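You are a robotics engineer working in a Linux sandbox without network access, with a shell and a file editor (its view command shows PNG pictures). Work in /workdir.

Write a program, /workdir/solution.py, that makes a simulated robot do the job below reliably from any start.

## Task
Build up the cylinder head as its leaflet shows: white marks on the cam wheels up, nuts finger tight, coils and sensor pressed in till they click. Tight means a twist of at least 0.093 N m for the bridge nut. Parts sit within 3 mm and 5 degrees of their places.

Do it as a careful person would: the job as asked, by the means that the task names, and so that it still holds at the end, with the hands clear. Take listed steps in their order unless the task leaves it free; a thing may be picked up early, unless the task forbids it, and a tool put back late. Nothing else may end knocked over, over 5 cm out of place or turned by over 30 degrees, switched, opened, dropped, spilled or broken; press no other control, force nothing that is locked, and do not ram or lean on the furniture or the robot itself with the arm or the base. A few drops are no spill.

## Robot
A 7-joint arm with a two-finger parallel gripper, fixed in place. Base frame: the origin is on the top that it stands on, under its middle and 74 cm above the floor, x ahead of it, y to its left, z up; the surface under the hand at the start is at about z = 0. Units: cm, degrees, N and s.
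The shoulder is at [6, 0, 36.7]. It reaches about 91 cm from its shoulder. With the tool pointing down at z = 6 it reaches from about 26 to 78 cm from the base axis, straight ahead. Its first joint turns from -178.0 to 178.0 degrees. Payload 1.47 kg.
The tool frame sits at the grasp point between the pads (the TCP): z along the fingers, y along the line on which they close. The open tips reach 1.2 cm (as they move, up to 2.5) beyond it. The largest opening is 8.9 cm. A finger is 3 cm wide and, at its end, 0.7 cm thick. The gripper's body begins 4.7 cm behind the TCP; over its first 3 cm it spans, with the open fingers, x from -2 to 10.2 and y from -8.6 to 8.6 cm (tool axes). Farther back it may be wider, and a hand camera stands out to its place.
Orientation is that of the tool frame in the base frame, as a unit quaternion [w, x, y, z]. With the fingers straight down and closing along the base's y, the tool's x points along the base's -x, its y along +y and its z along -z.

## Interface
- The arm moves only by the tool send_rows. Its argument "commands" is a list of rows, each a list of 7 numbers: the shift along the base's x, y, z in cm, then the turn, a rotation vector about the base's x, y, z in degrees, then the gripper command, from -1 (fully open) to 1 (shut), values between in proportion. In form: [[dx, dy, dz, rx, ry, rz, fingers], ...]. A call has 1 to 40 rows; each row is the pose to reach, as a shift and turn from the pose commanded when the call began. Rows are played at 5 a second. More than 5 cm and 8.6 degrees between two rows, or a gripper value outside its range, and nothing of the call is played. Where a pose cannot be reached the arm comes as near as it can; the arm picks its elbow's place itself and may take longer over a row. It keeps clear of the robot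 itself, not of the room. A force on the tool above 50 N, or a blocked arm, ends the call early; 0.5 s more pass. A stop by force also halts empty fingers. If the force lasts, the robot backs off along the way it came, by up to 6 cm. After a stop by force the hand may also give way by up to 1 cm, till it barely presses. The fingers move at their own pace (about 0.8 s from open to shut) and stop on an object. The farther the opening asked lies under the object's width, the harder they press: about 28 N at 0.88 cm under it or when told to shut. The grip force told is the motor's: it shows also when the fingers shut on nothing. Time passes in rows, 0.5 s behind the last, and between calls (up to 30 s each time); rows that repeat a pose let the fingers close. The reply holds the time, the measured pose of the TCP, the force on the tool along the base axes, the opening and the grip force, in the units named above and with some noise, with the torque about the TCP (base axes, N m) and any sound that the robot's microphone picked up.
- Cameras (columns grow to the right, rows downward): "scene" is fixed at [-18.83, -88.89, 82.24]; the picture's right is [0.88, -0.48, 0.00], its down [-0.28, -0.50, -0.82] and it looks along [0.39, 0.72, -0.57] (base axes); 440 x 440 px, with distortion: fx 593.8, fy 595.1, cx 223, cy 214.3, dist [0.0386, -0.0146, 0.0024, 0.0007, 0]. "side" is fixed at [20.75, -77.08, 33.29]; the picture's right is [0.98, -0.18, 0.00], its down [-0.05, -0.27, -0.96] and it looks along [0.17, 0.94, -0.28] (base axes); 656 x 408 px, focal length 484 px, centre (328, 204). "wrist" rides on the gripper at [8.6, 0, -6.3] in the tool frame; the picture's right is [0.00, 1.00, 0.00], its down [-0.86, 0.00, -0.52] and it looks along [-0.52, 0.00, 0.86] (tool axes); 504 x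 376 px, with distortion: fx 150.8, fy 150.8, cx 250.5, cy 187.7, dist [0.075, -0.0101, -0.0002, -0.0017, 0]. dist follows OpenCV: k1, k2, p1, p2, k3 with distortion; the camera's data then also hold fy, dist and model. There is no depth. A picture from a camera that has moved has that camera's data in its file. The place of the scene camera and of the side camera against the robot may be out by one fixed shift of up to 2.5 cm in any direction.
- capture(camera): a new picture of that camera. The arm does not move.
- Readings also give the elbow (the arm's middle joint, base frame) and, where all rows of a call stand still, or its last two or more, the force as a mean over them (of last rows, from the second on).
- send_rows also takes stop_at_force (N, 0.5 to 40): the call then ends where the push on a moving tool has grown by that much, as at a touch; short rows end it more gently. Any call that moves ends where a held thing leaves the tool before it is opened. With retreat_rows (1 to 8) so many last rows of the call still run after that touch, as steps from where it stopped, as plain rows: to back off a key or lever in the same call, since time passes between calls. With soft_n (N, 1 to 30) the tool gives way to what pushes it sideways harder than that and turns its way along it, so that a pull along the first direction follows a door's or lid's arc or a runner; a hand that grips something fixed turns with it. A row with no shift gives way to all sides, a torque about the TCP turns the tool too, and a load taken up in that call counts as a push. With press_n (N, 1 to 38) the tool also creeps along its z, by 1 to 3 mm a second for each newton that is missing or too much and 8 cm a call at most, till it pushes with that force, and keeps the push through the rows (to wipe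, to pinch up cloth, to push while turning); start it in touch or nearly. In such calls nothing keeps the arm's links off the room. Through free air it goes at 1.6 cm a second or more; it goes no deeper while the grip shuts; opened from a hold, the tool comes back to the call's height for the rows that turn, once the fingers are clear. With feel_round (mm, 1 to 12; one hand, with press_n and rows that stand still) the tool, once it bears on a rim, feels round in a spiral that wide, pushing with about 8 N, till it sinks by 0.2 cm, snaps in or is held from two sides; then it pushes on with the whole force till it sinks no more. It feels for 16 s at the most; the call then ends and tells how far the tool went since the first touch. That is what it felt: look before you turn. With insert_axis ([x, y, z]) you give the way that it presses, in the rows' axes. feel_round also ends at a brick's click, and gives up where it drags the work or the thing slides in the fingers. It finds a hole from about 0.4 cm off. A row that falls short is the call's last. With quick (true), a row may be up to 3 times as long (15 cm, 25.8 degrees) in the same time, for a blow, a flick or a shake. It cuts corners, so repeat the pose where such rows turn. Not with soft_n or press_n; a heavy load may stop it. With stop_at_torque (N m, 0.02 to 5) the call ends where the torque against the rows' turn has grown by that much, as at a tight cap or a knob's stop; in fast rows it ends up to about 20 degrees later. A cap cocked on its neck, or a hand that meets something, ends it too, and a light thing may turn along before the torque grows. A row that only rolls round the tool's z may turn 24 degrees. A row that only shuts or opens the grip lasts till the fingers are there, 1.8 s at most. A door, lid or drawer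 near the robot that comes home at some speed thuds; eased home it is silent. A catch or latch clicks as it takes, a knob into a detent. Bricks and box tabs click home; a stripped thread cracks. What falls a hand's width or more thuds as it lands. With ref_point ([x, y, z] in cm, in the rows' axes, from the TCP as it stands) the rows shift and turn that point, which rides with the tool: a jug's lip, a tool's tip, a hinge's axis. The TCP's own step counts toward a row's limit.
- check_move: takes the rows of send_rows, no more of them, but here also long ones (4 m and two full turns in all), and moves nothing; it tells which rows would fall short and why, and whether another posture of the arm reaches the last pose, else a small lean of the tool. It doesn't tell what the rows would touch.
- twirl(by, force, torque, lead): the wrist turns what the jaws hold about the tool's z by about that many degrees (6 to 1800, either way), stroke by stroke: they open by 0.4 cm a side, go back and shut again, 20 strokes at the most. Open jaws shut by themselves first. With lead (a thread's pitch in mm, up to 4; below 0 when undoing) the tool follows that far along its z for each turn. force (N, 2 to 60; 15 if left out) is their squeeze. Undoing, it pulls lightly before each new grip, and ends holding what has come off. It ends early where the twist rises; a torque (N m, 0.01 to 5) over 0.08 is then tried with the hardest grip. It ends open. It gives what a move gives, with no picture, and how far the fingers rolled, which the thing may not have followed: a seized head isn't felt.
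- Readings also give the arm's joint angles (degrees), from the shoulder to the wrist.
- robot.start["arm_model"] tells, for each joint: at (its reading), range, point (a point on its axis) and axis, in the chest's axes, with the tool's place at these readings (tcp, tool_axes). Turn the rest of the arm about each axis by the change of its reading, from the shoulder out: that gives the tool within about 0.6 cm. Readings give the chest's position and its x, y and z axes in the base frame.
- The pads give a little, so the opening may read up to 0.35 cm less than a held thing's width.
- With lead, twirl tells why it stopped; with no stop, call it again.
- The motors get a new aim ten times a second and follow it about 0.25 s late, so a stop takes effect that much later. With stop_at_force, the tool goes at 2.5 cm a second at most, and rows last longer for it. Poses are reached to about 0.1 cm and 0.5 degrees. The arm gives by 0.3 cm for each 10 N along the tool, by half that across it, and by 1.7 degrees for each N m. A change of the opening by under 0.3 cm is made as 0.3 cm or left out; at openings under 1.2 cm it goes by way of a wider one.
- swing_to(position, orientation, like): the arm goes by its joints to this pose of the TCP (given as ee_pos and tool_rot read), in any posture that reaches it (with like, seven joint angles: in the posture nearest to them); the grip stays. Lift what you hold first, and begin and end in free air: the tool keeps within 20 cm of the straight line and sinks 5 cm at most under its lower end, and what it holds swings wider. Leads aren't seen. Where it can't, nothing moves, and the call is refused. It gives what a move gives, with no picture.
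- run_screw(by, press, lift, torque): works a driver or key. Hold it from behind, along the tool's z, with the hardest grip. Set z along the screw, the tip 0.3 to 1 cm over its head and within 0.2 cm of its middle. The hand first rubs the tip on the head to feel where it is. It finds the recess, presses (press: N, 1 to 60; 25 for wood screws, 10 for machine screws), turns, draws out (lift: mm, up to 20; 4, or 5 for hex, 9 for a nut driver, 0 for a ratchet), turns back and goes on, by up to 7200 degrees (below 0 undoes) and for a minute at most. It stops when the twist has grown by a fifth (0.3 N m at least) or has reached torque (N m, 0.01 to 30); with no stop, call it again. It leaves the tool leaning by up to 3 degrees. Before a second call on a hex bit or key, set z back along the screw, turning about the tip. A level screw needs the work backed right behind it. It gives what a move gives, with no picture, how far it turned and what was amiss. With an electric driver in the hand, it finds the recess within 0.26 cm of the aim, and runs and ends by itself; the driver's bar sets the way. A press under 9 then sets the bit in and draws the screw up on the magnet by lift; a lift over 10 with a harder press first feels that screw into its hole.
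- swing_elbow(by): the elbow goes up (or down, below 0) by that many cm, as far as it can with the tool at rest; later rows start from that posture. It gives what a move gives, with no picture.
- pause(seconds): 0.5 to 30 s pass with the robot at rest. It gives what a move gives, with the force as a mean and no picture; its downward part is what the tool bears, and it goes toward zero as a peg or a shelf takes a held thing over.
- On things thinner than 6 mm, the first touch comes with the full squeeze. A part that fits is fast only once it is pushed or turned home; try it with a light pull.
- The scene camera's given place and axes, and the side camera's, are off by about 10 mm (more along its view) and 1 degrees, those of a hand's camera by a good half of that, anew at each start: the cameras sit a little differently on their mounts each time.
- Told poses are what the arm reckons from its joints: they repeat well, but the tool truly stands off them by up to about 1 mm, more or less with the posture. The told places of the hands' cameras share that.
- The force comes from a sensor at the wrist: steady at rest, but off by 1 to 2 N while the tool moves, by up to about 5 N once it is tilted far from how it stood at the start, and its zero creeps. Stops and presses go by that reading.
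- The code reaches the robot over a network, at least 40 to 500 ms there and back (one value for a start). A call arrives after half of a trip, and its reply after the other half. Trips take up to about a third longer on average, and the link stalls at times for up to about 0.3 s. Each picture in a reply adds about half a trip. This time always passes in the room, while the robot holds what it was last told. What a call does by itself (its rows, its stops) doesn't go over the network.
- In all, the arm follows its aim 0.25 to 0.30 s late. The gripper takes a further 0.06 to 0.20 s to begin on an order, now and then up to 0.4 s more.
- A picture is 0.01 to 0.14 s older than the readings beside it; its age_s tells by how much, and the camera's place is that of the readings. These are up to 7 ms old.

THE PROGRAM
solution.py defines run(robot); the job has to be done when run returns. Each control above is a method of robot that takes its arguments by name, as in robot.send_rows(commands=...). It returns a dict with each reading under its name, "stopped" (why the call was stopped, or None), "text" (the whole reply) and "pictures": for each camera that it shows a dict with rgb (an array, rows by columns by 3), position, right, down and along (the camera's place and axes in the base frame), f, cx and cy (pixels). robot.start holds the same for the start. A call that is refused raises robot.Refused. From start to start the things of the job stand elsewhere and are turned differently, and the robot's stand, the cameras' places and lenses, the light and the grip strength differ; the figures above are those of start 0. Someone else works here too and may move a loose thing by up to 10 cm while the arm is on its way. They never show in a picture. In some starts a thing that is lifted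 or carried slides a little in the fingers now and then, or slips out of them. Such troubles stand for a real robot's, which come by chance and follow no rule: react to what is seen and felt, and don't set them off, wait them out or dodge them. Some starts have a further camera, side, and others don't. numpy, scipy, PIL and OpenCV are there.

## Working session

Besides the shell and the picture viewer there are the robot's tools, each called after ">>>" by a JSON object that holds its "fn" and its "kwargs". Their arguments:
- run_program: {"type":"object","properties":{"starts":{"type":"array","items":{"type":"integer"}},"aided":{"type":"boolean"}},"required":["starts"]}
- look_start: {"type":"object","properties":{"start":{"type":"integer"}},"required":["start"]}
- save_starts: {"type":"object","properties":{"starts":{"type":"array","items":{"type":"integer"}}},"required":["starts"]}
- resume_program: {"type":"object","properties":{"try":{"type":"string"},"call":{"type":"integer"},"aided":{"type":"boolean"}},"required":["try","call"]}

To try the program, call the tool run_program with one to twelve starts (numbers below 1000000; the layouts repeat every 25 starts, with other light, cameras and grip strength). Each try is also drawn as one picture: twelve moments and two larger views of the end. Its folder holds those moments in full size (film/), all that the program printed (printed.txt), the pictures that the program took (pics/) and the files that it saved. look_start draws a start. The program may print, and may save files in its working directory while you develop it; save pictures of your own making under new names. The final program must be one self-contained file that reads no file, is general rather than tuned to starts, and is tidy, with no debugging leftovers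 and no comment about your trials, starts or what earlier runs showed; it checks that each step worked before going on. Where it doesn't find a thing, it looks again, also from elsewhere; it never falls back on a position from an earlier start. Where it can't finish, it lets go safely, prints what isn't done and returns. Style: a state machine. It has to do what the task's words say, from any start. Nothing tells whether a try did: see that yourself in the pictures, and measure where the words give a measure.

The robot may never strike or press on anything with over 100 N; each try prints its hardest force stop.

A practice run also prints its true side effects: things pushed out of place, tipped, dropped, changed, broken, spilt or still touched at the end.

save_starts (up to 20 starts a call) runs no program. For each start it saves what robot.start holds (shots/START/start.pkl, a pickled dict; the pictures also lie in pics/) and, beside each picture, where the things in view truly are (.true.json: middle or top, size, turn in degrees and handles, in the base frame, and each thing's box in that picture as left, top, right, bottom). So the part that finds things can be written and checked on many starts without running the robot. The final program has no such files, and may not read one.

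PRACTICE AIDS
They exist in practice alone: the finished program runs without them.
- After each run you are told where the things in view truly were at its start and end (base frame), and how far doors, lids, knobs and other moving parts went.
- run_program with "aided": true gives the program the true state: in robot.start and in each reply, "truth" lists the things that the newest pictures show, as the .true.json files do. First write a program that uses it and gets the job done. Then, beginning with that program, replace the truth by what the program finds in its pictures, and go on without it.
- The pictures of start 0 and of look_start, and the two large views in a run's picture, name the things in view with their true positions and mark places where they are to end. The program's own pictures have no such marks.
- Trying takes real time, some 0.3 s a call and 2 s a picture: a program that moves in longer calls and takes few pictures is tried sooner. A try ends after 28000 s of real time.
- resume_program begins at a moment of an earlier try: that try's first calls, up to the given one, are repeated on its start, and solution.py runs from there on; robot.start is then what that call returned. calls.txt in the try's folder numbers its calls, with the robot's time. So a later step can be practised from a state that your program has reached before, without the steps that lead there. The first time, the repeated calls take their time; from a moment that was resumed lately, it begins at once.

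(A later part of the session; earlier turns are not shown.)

View /workdir/v/s0_scene.png

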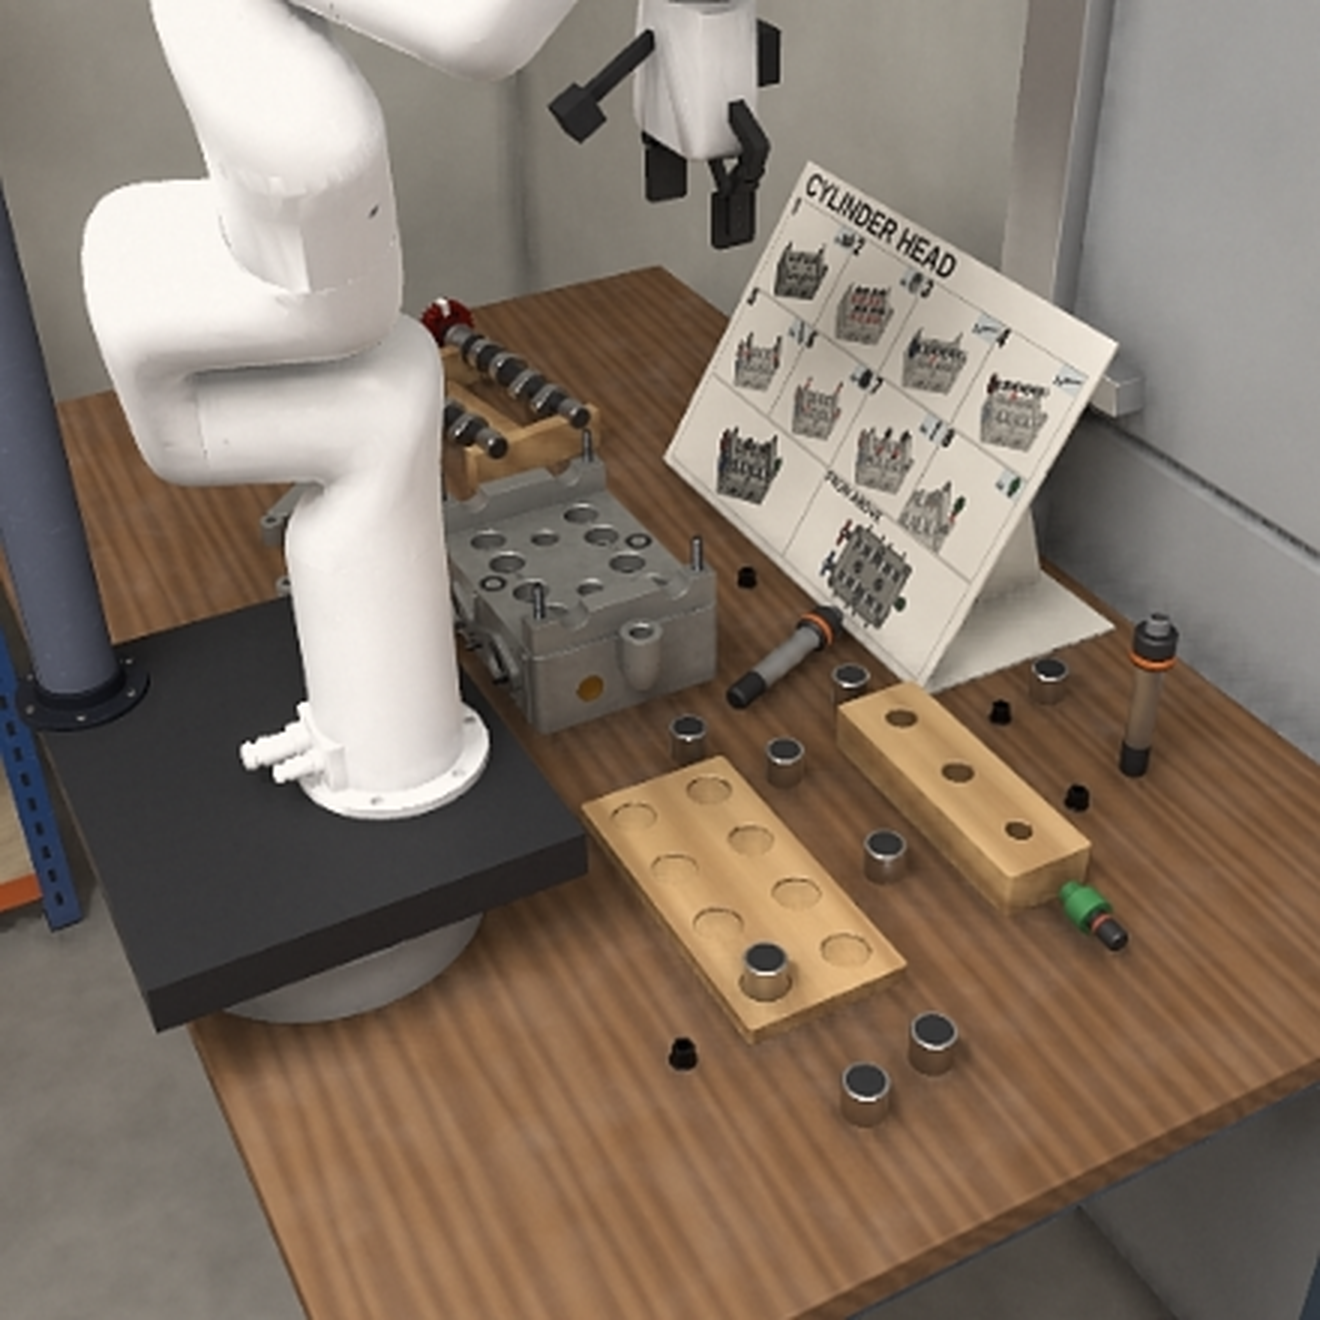

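View /workdir/v/s0_side.png

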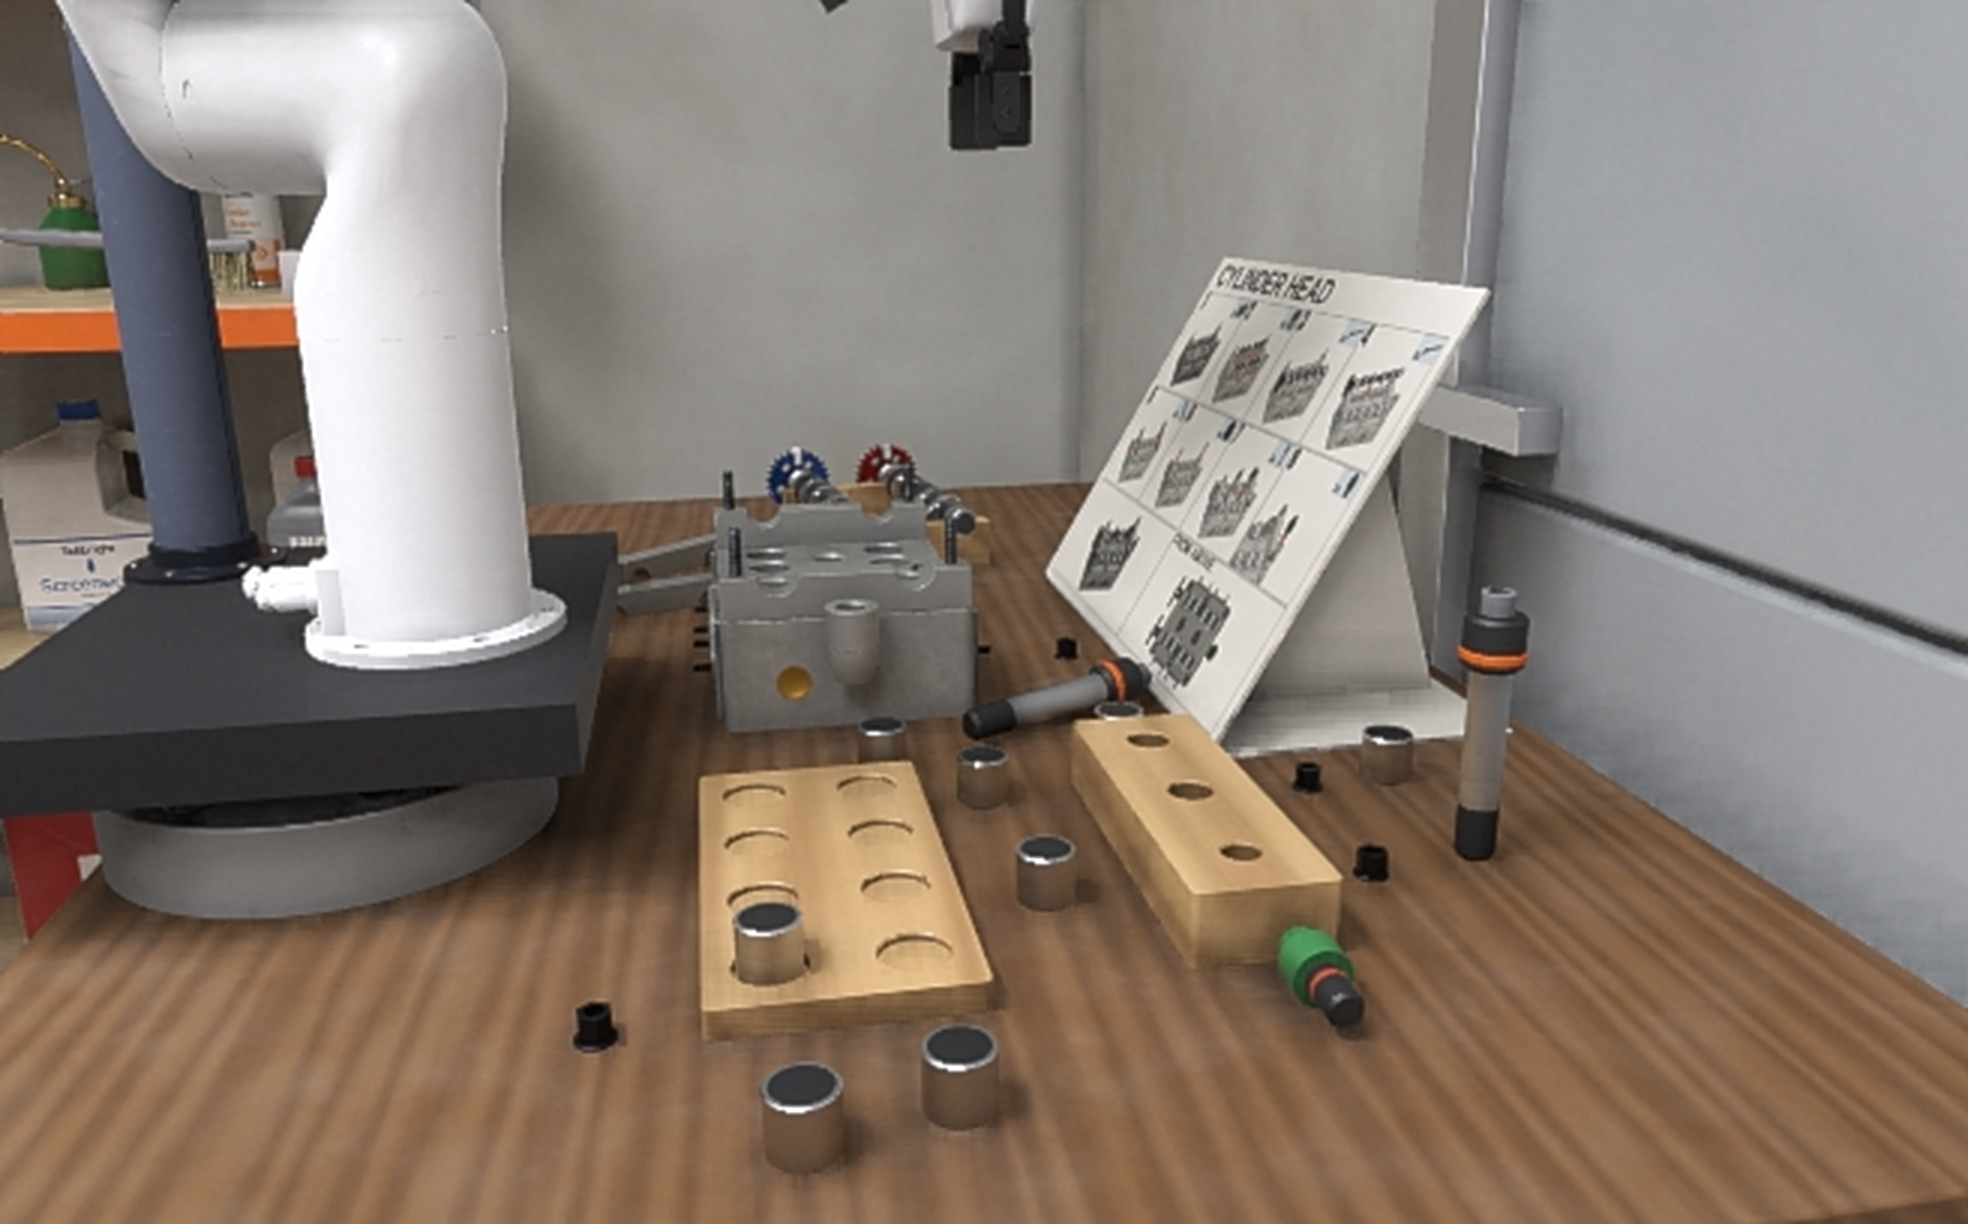

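View /workdir/v/s0_wrist.png

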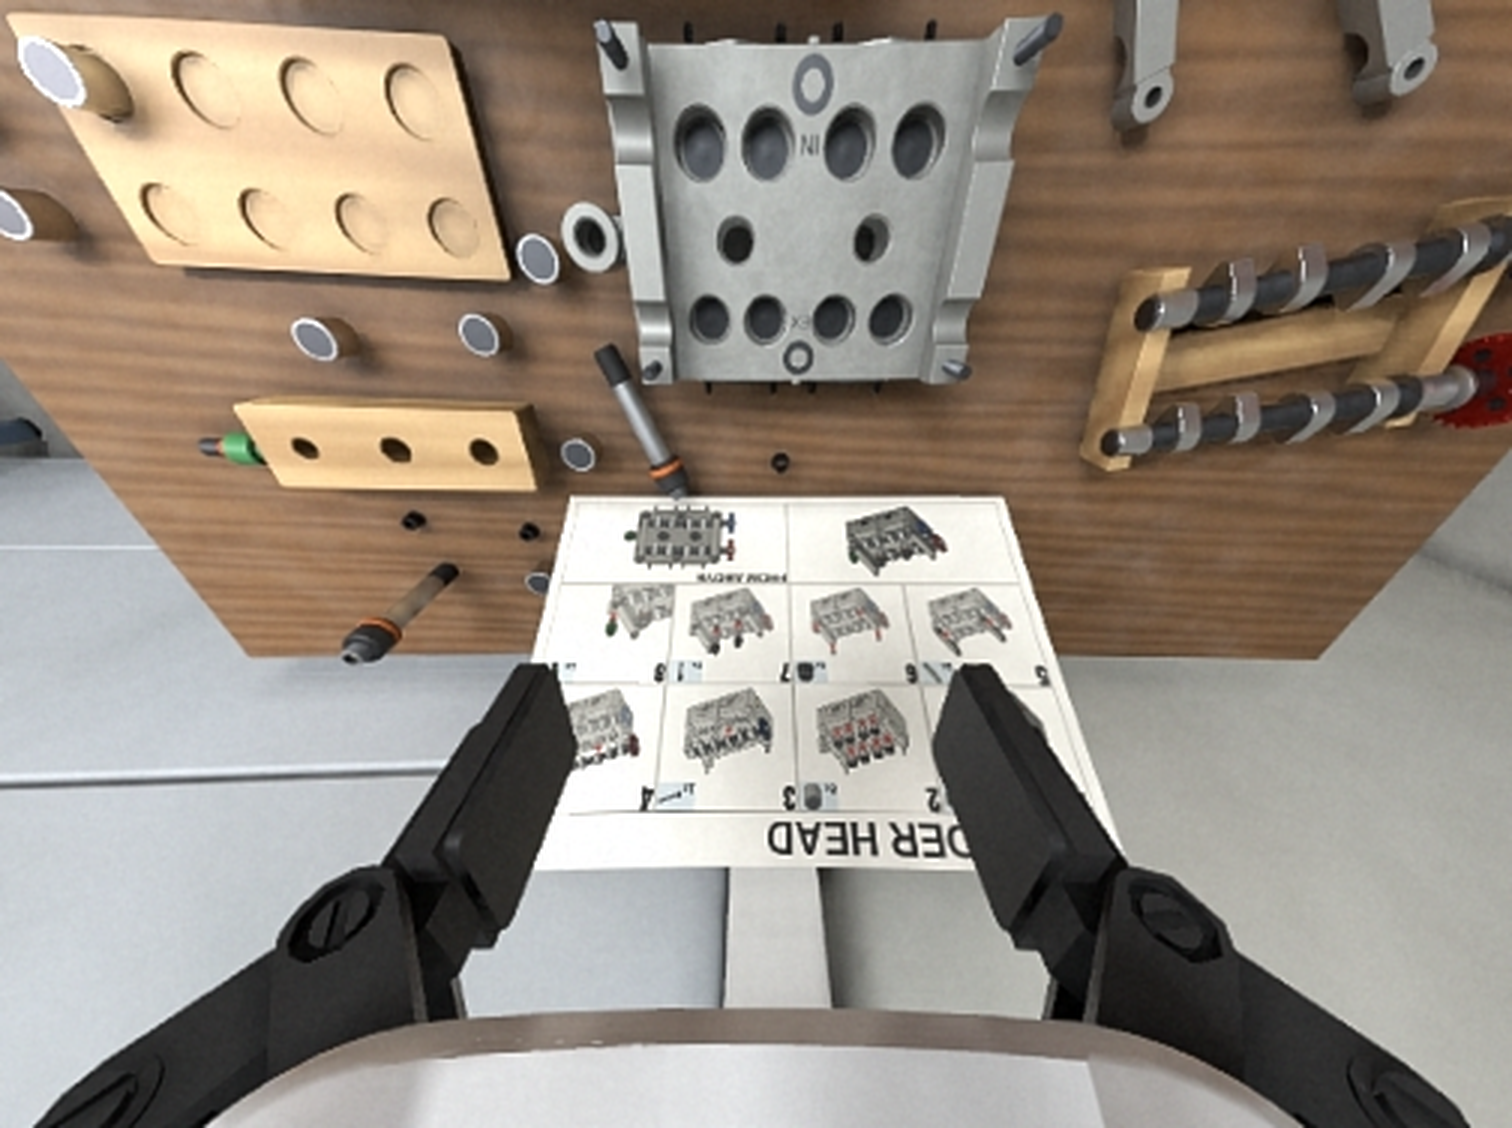

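```bash
cd /workdir; python3 -c "
from PIL import Image, ImageDraw
for k in range(3):
    ids=list(range(k*9,min(25,k*9+9)))
    W=Image.new('RGB',(656*3,408*3))
    for j,i in enumerate(ids):
        im=Image.open(f'shots/{i}/pics/000_side.png').convert('RGB'); ImageDraw.Draw(im).text((5,5),str(i),fill='red')
        W.paste(im,((j%3)*656,(j//3)*408))
    W.save(f'v/side{k}.png')
    W=Image.new('RGB',(504*3,300*3))
    for j,i in enumerate(ids):
        im=Image.open(f'shots/{i}/pics/000_wrist.png').convert('RGB').crop((0,0,504,300)); ImageDraw.Draw(im).text((5,5),str(i),fill='red')
        W.paste(im,((j%3)*504,(j//3)*300))
    W.save(f'v/wrist{k}.png')
"
python3 - <<'E'
import json,pickle,glob
for i in range(40):
    d=pickle.load(open(f'/workdir/shots/{i}/start.pkl','rb'))
    T={}
    for f in glob.glob(f'/workdir/shots/{i}/pics/*.true.json'):
        for t in json.load(open(f))['things']:
            T[(t['name'],tuple(t['centre']))]=t
    h=[t for t in T.values() if t['name']=='cylinder head'][0]
    from collections import Counter
    print(i,d['ee_pos'],d['tool_rot'],list(d['pictures']),h['centre'],h['size'],h['yaw'],d['pictures']['wrist']['f'],d['pictures']['wrist']['rgb'].shape, dict(Counter(t['name'][:9] for t in T.values())).values())
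E
```

```text
0 [38.29, 16.89, 35.64] [0.0, 0.0, 1.0, 0.0] ['scene', 'wrist', 'side'] [28.0, 18.3, 6.3] [25.4, 19.2, 12.5] -90.0 150.8 (376, 504, 3) dict_values([1, 8, 1, 1, 2, 3])
1 [45.61, -17.2, 28.43] [0.0, 0.0, 1.0, 0.0] ['scene', 'wrist', 'side'] [31.7, 4.0, 6.3] [25.4, 19.2, 12.5] -91.0 150.8 (376, 504, 3) dict_values([1, 8, 1, 1, 2, 3])
2 [44.73, -14.86, 34.85] [-0.001, 0.001, 1.0, 0.0] ['scene', 'wrist', 'side'] [35.1, 4.5, 6.3] [25.4, 19.2, 12.5] -45.0 150.8 (376, 504, 3) dict_values([1, 8, 1, 1, 2, 3])
3 [45.33, 9.6, 28.55] [0.0, 0.002, 1.0, 0.002] ['scene', 'wrist', 'side'] [25.6, 18.9, 6.3] [25.4, 19.2, 12.5] -88.0 150.8 (376, 504, 3) dict_values([1, 8, 1, 1, 2, 3])
4 [45.7, -7.29, 31.6] [-0.001, -0.001, 1.0, 0.0] ['scene', 'wrist', 'side'] [28.0, 13.3, 6.3] [25.4, 19.2, 12.5] -90.0 150.8 (376, 504, 3) dict_values([1, 8, 1, 1, 2, 3])
5 [22.21, 44.66, 35.57] [0.0, 0.0, 1.0, 0.0] ['scene', 'wrist', 'side'] [28.0, 28.3, 6.3] [25.4, 19.2, 12.5] -90.0 150.8 (376, 504, 3) dict_values([1, 8, 1, 1, 2, 3])
6 [41.29, -20.95, 34.95] [0.0, 0.0, 1.0, 0.0] ['scene', 'wrist', 'side'] [28.0, 8.3, 6.3] [25.4, 19.2, 12.5] -90.0 150.8 (376, 504, 3) dict_values([1, 8, 1, 1, 2, 3])
7 [50.13, -18.48, 28.9] [0.0, 0.001, 1.0, 0.001] ['scene', 'wrist', 'side'] [24.6, 19.1, 6.3] [25.4, 19.2, 12.5] -83.0 150.8 (376, 504, 3) dict_values([1, 8, 1, 1, 2, 3])
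8 [41.65, 20.09, 33.31] [-0.001, 0.0, 1.0, 0.0] ['scene', 'wrist', 'side'] [31.0, 7.9, 6.3] [25.4, 19.2, 12.5] -91.0 150.8 (376, 504, 3) dict_values([1, 8, 1, 1, 2, 3])
9 [22.86, 33.09, 29.53] [-0.001, -0.001, 1.0, 0.0] ['scene', 'wrist', 'side'] [28.0, 23.3, 6.3] [25.4, 19.2, 12.5] -90.0 150.8 (376, 504, 3) dict_values([1, 8, 1, 1, 2, 3])
10 [45.89, 6.05, 30.22] [0.0, 0.0, 1.0, 0.0] ['scene', 'wrist', 'side'] [46.9, 14.3, 6.3] [25.4, 19.2, 12.5] -135.0 150.8 (376, 504, 3) dict_values([1, 8, 1, 1, 2, 3])
11 [25.59, -26.1, 29.68] [0.001, -0.001, 1.0, 0.0] ['scene', 'wrist', 'side'] [24.6, 6.0, 6.3] [25.4, 19.2, 12.5] -88.0 150.8 (376, 504, 3) dict_values([1, 8, 1, 1, 2, 3])
12 [30.96, 41.08, 33.61] [0.0, 0.0, 1.0, 0.0] ['scene', 'wrist', 'side'] [28.0, 28.3, 6.3] [25.4, 19.2, 12.5] -90.0 150.8 (376, 504, 3) dict_values([1, 8, 1, 1, 2, 3])
13 [20.79, -31.11, 34.31] [0.0, 0.0, 1.0, 0.0] ['scene', 'wrist', 'side'] [28.0, -11.7, 6.3] [25.4, 19.2, 12.5] -90.0 150.8 (376, 504, 3) dict_values([1, 8, 1, 1, 2, 3])
14 [45.76, -7.06, 27.15] [0.0, -0.001, 1.0, 0.0] ['scene', 'wrist', 'side'] [27.6, 28.9, 6.3] [25.4, 19.2, 12.5] -89.0 150.8 (376, 504, 3) dict_values([1, 8, 1, 1, 2, 3])
15 [35.6, 14.11, 28.66] [0.0, 0.0, 1.0, 0.0] ['scene', 'wrist', 'side'] [26.2, 11.9, 6.3] [25.4, 19.2, 12.5] -81.0 150.8 (376, 504, 3) dict_values([1, 8, 1, 1, 2, 3])
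16 [31.05, -29.68, 31.78] [0.0, -0.001, 1.0, 0.0] ['scene', 'wrist', 'side'] [29.2, 17.5, 6.3] [25.4, 19.2, 12.5] 176.0 150.8 (376, 504, 3) dict_values([1, 8, 1, 1, 2, 3])
17 [44.8, -11.56, 34.76] [-0.001, -0.004, 1.0, 0.0] ['scene', 'wrist', 'side'] [28.0, 8.3, 6.3] [25.4, 19.2, 12.5] -90.0 150.8 (376, 504, 3) dict_values([1, 8, 1, 1, 2, 3])
18 [46.26, 1.57, 28.03] [0.0, -0.001, 1.0, 0.0] ['scene', 'wrist', 'side'] [29.8, 9.5, 6.3] [25.4, 19.2, 12.5] -88.0 150.8 (376, 504, 3) dict_values([1, 8, 1, 1, 2, 3])
19 [40.35, 19.28, 31.13] [0.002, 0.0, 1.0, 0.002] ['scene', 'wrist', 'side'] [27.2, 28.5, 6.3] [25.4, 19.2, 12.5] -90.0 150.8 (376, 504, 3) dict_values([1, 8, 1, 1, 2, 3])
20 [46.25, -2.23, 30.04] [-0.001, 0.0, 1.0, -0.001] ['scene', 'wrist', 'side'] [28.0, 18.3, 6.3] [25.4, 19.2, 12.5] -90.0 150.8 (376, 504, 3) dict_values([1, 8, 1, 1, 2, 3])
21 [43.45, -17.01, 31.27] [0.0, 0.0, 1.0, 0.0] ['scene', 'wrist', 'side'] [26.2, 19.8, 6.3] [25.4, 19.2, 12.5] -91.0 150.8 (376, 504, 3) dict_values([1, 8, 1, 1, 2, 3])
22 [33.7, -27.45, 34.53] [0.0, 0.0, 1.0, 0.0] ['scene', 'wrist', 'side'] [33.0, 1.2, 6.3] [25.4, 19.2, 12.5] -140.0 150.8 (376, 504, 3) dict_values([1, 8, 1, 1, 2, 3])
23 [42.36, -28.22, 31.05] [0.001, -0.001, 1.0, 0.0] ['scene', 'wrist', 'side'] [34.4, 14.1, 6.3] [25.4, 19.2, 12.5] 92.0 150.8 (376, 504, 3) dict_values([1, 8, 1, 1, 2, 3])
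24 [39.68, 30.97, 27.27] [0.0, 0.0, 1.0, 0.0] ['scene', 'wrist', 'side'] [27.5, 23.7, 6.3] [25.4, 19.2, 12.5] -78.0 150.8 (376, 504, 3) dict_values([1, 8, 1, 1, 2, 3])
25 [45.22, -9.8, 29.75] [0.0, 0.0, 1.0, 0.0] ['scene', 'wrist', 'side'] [28.0, 18.3, 6.3] [25.4, 19.2, 12.5] -90.0 150.8 (376, 504, 3) dict_values([1, 8, 1, 1, 2, 3])
26 [42.02, 16.48, 37.53] [0.0, 0.0, 1.0, 0.0] ['scene', 'wrist', 'side'] [31.7, 4.0, 6.3] [25.4, 19.2, 12.5] -91.0 150.8 (376, 504, 3) dict_values([1, 8, 1, 1, 2, 3])
27 [46.17, 3.15, 31.93] [0.0, 0.0, 1.0, 0.001] ['scene', 'wrist', 'side'] [35.1, 4.5, 6.3] [25.4, 19.2, 12.5] -45.0 150.8 (376, 504, 3) dict_values([1, 8, 1, 1, 2, 3])
28 [45.93, 27.31, 27.51] [0.0, 0.0, 1.0, 0.0] ['scene', 'wrist', 'side'] [25.6, 18.9, 6.3] [25.4, 19.2, 12.5] -88.0 150.8 (376, 504, 3) dict_values([1, 8, 1, 1, 2, 3])
29 [44.12, 13.96, 31.32] [0.0, 0.0, 1.0, 0.0] ['scene', 'wrist', 'side'] [28.0, 13.3, 6.3] [25.4, 19.2, 12.5] -90.0 150.8 (376, 504, 3) dict_values([1, 8, 1, 1, 2, 3])
30 [46.18, -3.07, 32.22] [0.0, 0.0, 1.0, 0.001] ['scene', 'wrist', 'side'] [28.0, 28.3, 6.3] [25.4, 19.2, 12.5] -90.0 150.8 (376, 504, 3) dict_values([1, 8, 1, 1, 2, 3])
31 [39.69, 23.84, 37.53] [0.0, 0.0, 1.0, 0.0] ['scene', 'wrist', 'side'] [28.0, 8.3, 6.3] [25.4, 19.2, 12.5] -90.0 150.8 (376, 504, 3) dict_values([1, 8, 1, 1, 2, 3])
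32 [45.93, -5.88, 28.87] [0.003, 0.003, 1.0, 0.0] ['scene', 'wrist', 'side'] [24.6, 19.1, 6.3] [25.4, 19.2, 12.5] -83.0 150.8 (376, 504, 3) dict_values([1, 8, 1, 1, 2, 3])
33 [50.76, -16.64, 27.82] [0.001, -0.001, 1.0, 0.001] ['scene', 'wrist', 'side'] [31.0, 7.9, 6.3] [25.4, 19.2, 12.5] -91.0 150.8 (376, 504, 3) dict_values([1, 8, 1, 1, 1, 4])
34 [45.82, -14.96, 26.97] [0.001, 0.001, 1.0, 0.0] ['scene', 'wrist', 'side'] [28.0, 23.3, 6.3] [25.4, 19.2, 12.5] -90.0 150.8 (376, 504, 3) dict_values([1, 8, 1, 1, 2, 3])
35 [43.22, 18.26, 37.43] [0.0, 0.0, 1.0, -0.003] ['scene', 'wrist', 'side'] [46.9, 14.3, 6.3] [25.4, 19.2, 12.5] -135.0 150.8 (376, 504, 3) dict_values([1, 8, 1, 1, 2, 3])
36 [44.97, -10.98, 32.38] [0.0, -0.001, 1.0, 0.0] ['scene', 'wrist', 'side'] [24.6, 6.0, 6.3] [25.4, 19.2, 12.5] -88.0 150.8 (376, 504, 3) dict_values([1, 8, 1, 1, 2, 3])
37 [48.05, 2.22, 32.36] [0.0, -0.001, 1.0, 0.0] ['scene', 'wrist', 'side'] [28.0, 28.3, 6.3] [25.4, 19.2, 12.5] -90.0 150.8 (376, 504, 3) dict_values([1, 8, 1, 1, 2, 3])
38 [8.0, -35.82, 37.01] [0.002, -0.001, 1.0, -0.002] ['scene', 'wrist', 'side'] [28.0, -11.7, 6.3] [25.4, 19.2, 12.5] -90.0 150.8 (376, 504, 3) dict_values([1, 8, 1, 1, 2, 3])
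39 [8.86, 39.1, 31.5] [0.001, -0.001, 1.0, 0.001] ['scene', 'wrist', 'side'] [27.6, 28.9, 6.3] [25.4, 19.2, 12.5] -89.0 150.8 (376, 504, 3) dict_values([1, 8, 1, 1, 2, 3])
```

View /workdir/v/side0.png

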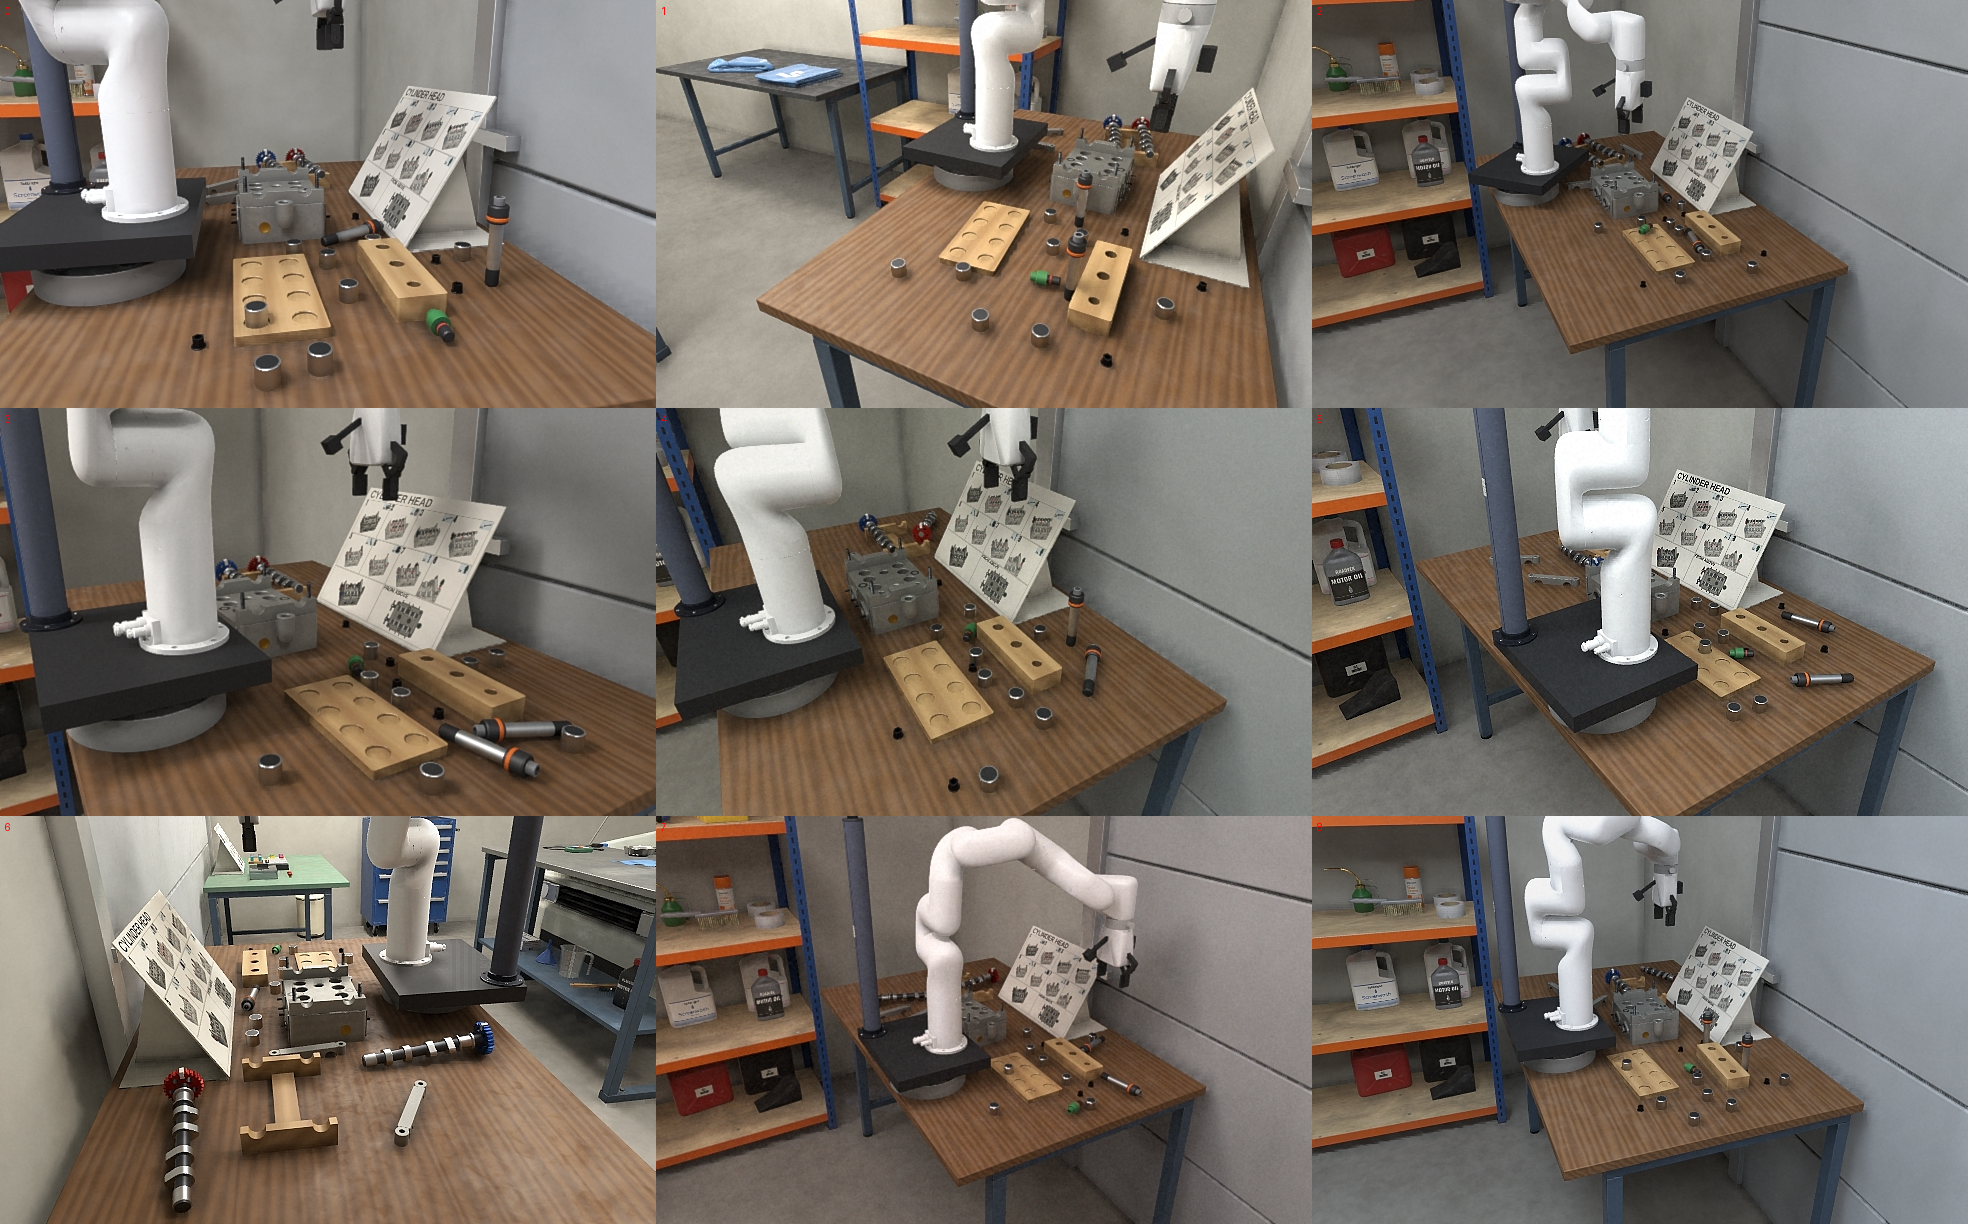

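View /workdir/v/side1.png

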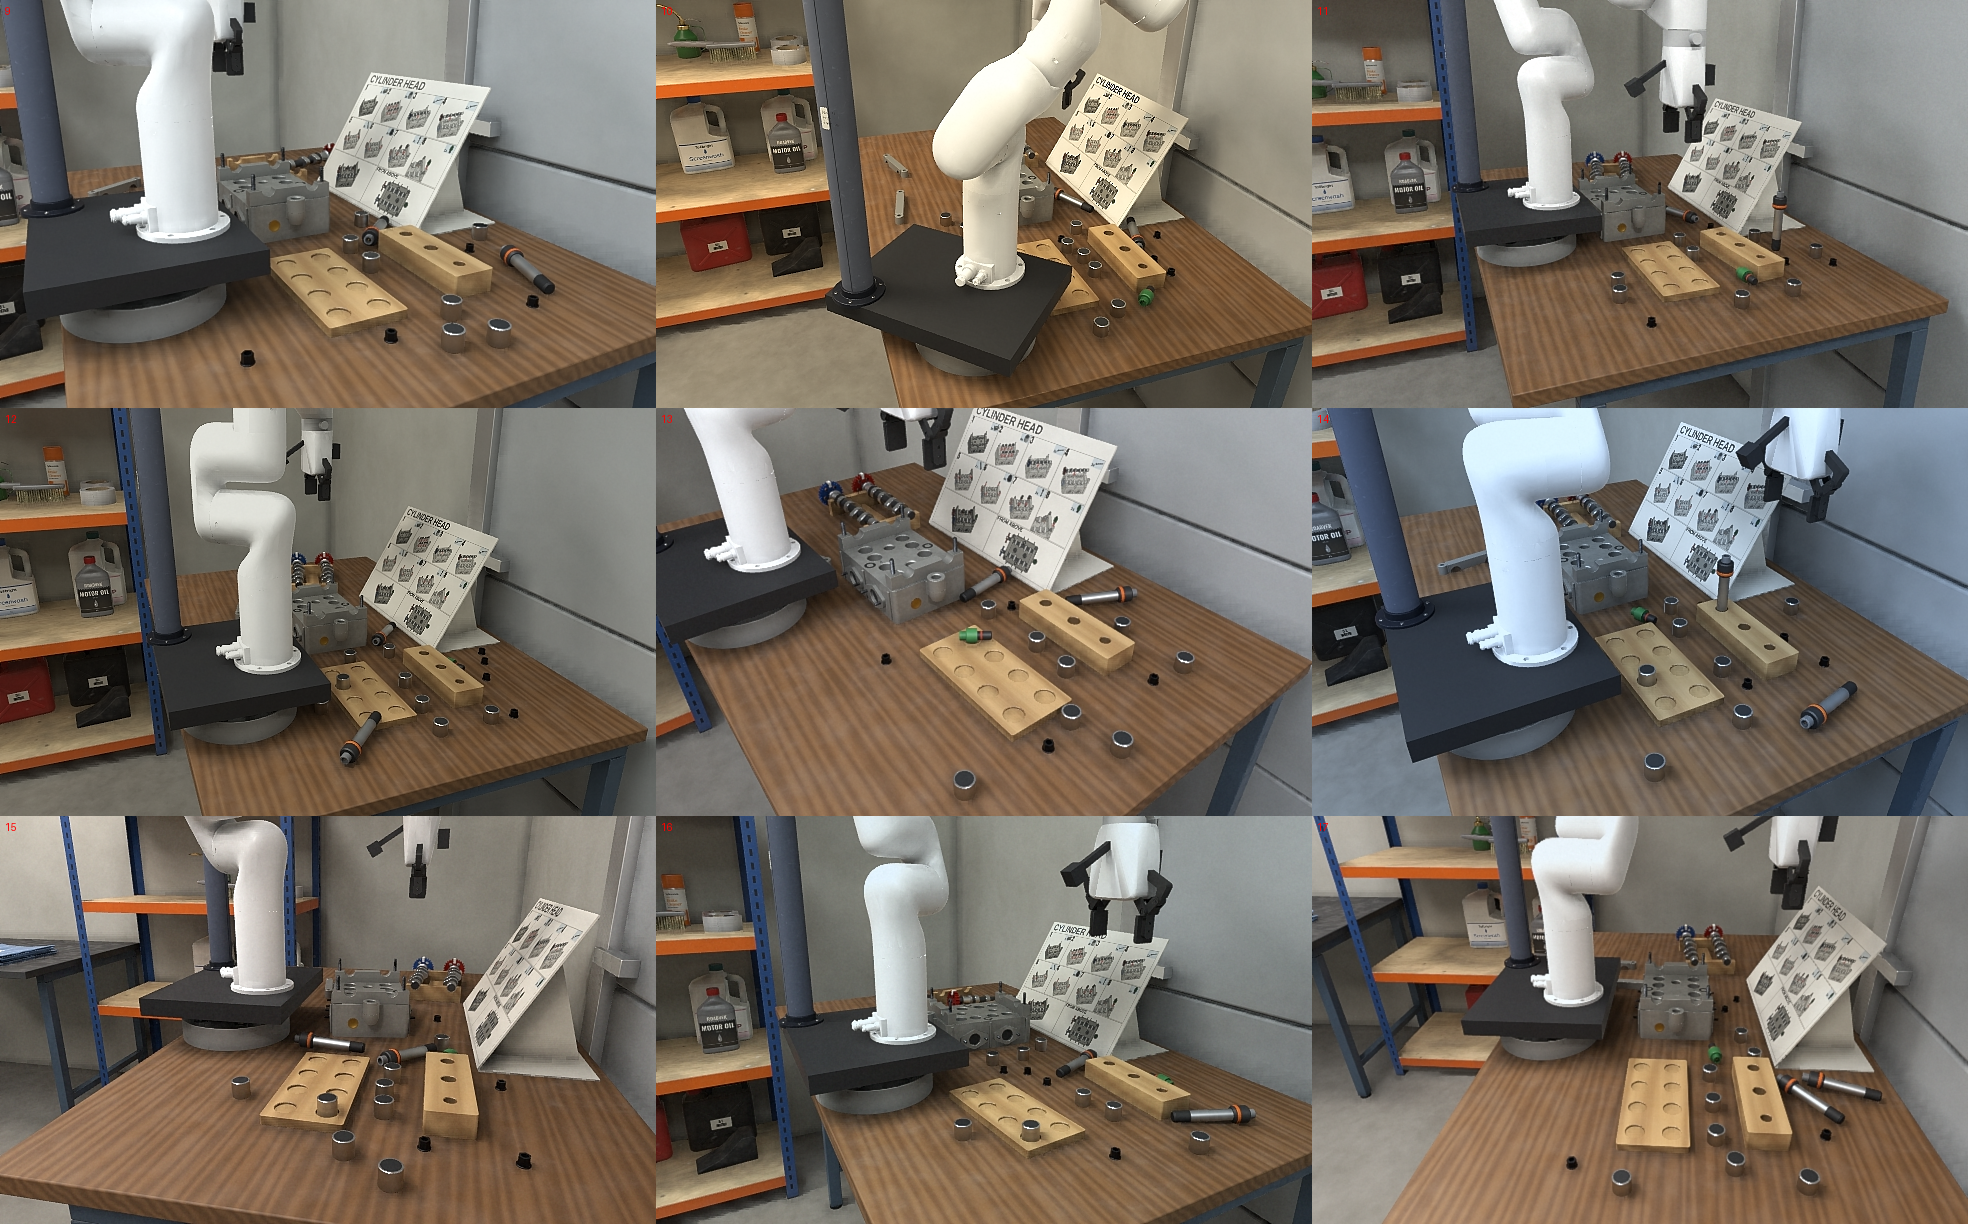

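View /workdir/v/side2.png

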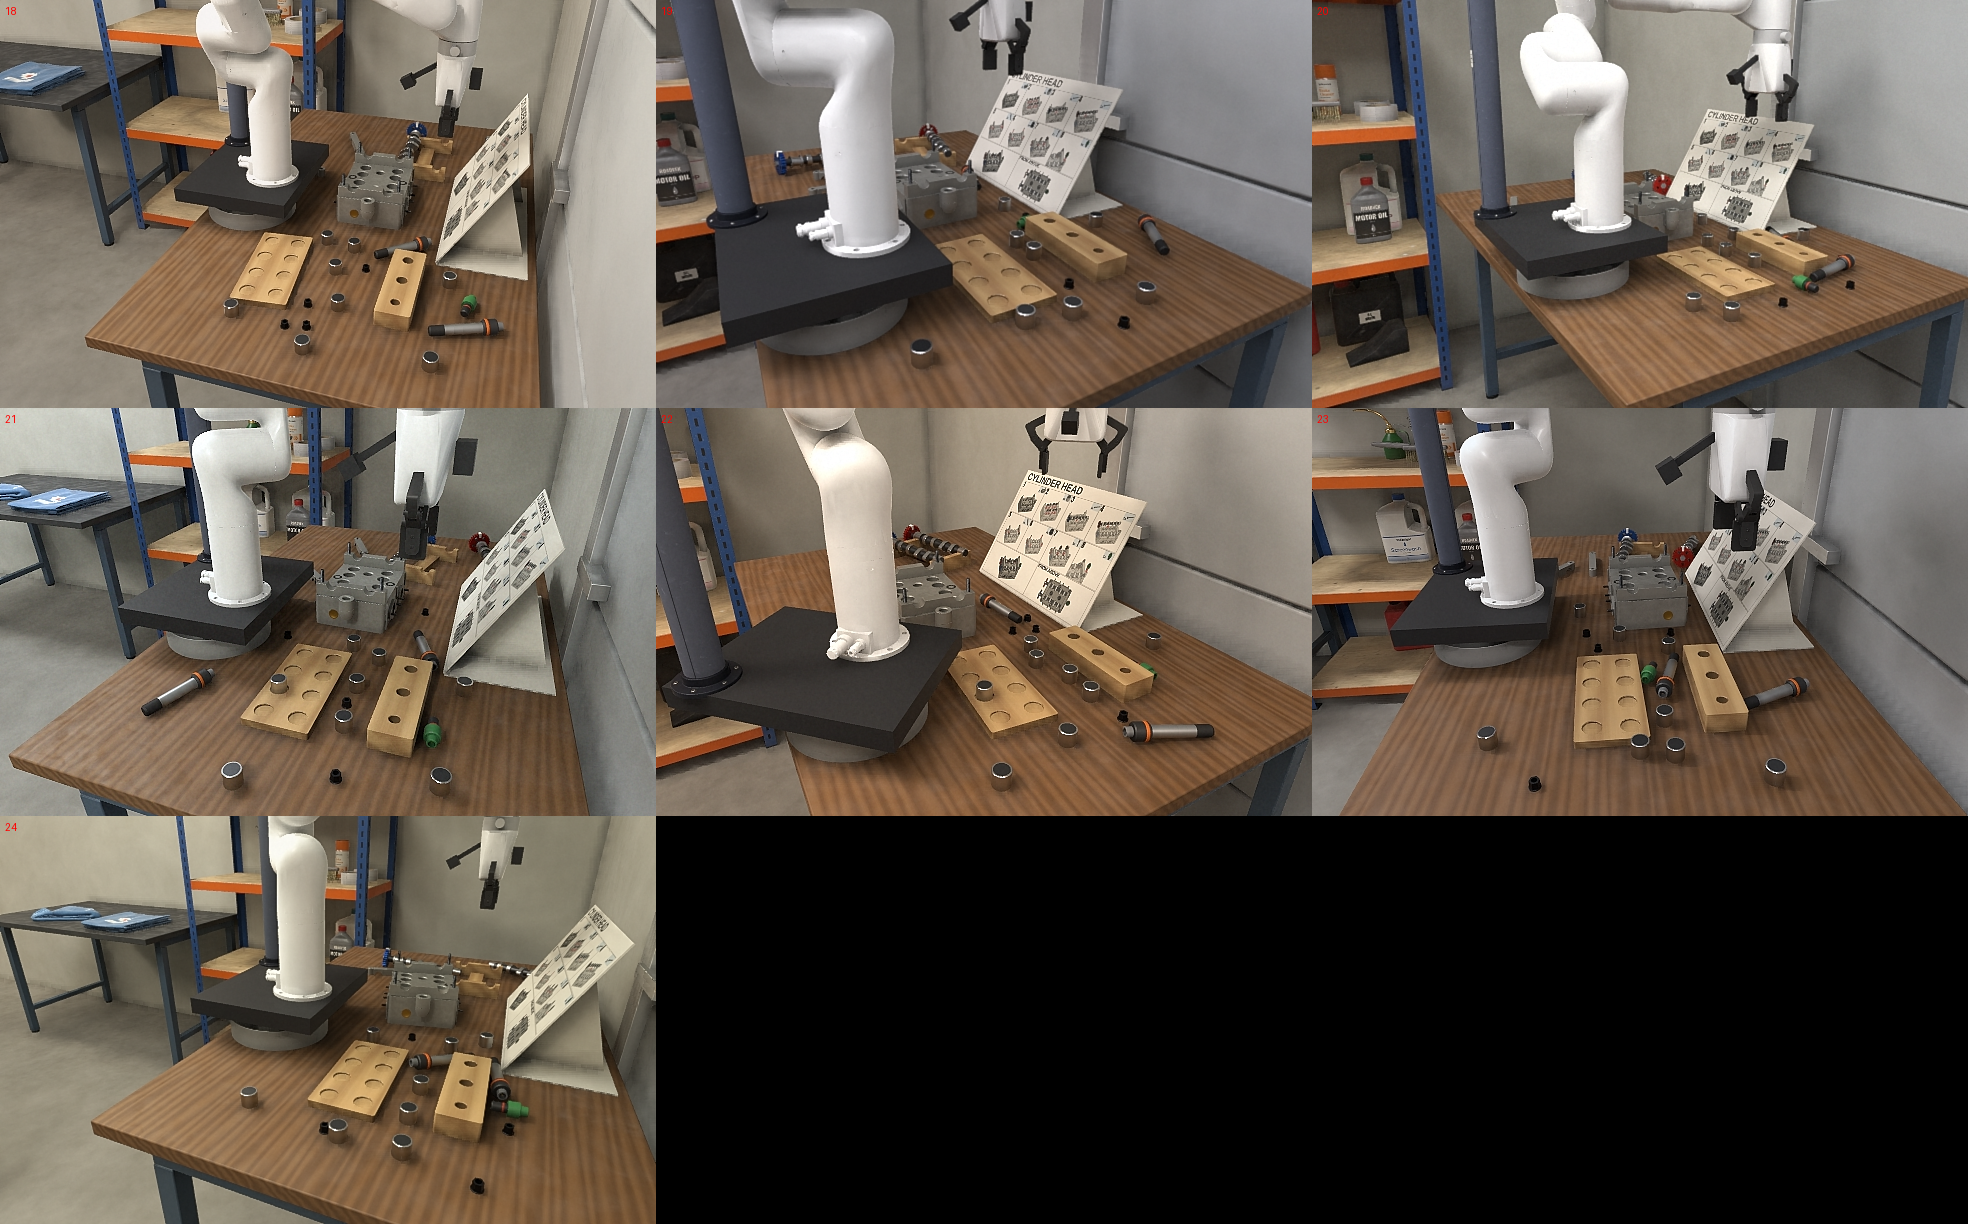

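```bash
mkdir -p /workdir/dev && cd /workdir && cat > dev/geo.py <<'E'
import numpy as np, cv2, json, pickle
from scipy.spatial.transform import Rotation as Rot
def loadpic(p):
    c=json.load(open(p+'.json')); c={k:(np.array(v) if isinstance(v,list) else v) for k,v in c.items()}
    c['rgb']=cv2.imread(p+'.png')[:,:,::-1].copy(); return c
def KD(c):
    return np.array([[c['f'],0,c['cx']],[0,c.get('fy',c['f']),c['cy']],[0,0,1.]]), np.array(c.get('dist',[0,0,0,0,0]),float)
def Rc(c): return np.array([c['right'],c['down'],c['along']],float)
def proj(c,P):
    K,D=KD(c); Q=(np.atleast_2d(P)-c['position'])@Rc(c).T
    return cv2.projectPoints(Q.reshape(-1,1,3),np.zeros(3),np.zeros(3),K,D)[0].reshape(-1,2)
def ray(c,uv):
    K,D=KD(c); n=cv2.undistortPointsIter(np.array(uv,float).reshape(-1,1,2),K,D,None,None,(3,50,1e-9)).reshape(-1,2)
    d=np.c_[n,np.ones(len(n))]@Rc(c); return d/np.linalg.norm(d,axis=1)[:,None]
def onz(c,uv,z):
    d=ray(c,uv); return c['position']+d*((z-c['position'][2])/d[:,2])[:,None]
def tri(cs,uvs):
    A=np.zeros((3,3));b=np.zeros(3)
    for c,uv in zip(cs,uvs):
        d=ray(c,uv)[0];M=np.eye(3)-np.outer(d,d);A+=M;b+=M@c['position']
    return np.linalg.solve(A,b)
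E
python3 - <<'E'
import sys; sys.path.insert(0,'/workdir/dev')
from geo import *
w=loadpic('/workdir/shots/0/pics/000_wrist');s=loadpic('/workdir/shots/0/pics/000_side');sc=loadpic('/workdir/shots/0/pics/000_scene')
print(onz(w,[[571/3,496/3],[1003/3,496/3]],0))
print(tri([s,sc],[[1225/3,257/3],[808/3,162/3]]),tri([s,sc],[[1490/3,289/3],[1117/3,345/3]]))
print(tri([s,sc],[[1047/3,575/3],[665/3,459/3]]),tri([s,sc],[[1222/3,740/3],[925/3,688/3]]))
print(tri([s,sc],[[578/3,706/3],[585/3,835/3]]))
print(onz(w,[[250/3,657/3],[1318/3,659/3]],0))
E
```

```text
[[47.30040735 -0.76410812  0.        ]
 [47.33741977 41.43650158  0.        ]]
[60.67095987 32.94360685 28.88420475] [61.12623391 -5.92062108 28.65143249]
[46.77142767 32.44040804  4.40694518] [47.33429339 -6.51390353  4.79342256]
[ 14.6680956  -17.36637012  12.77173944]
[[ 67.48597381 -40.12122763   0.        ]
 [ 67.71507893  81.44266398   0.        ]]
```

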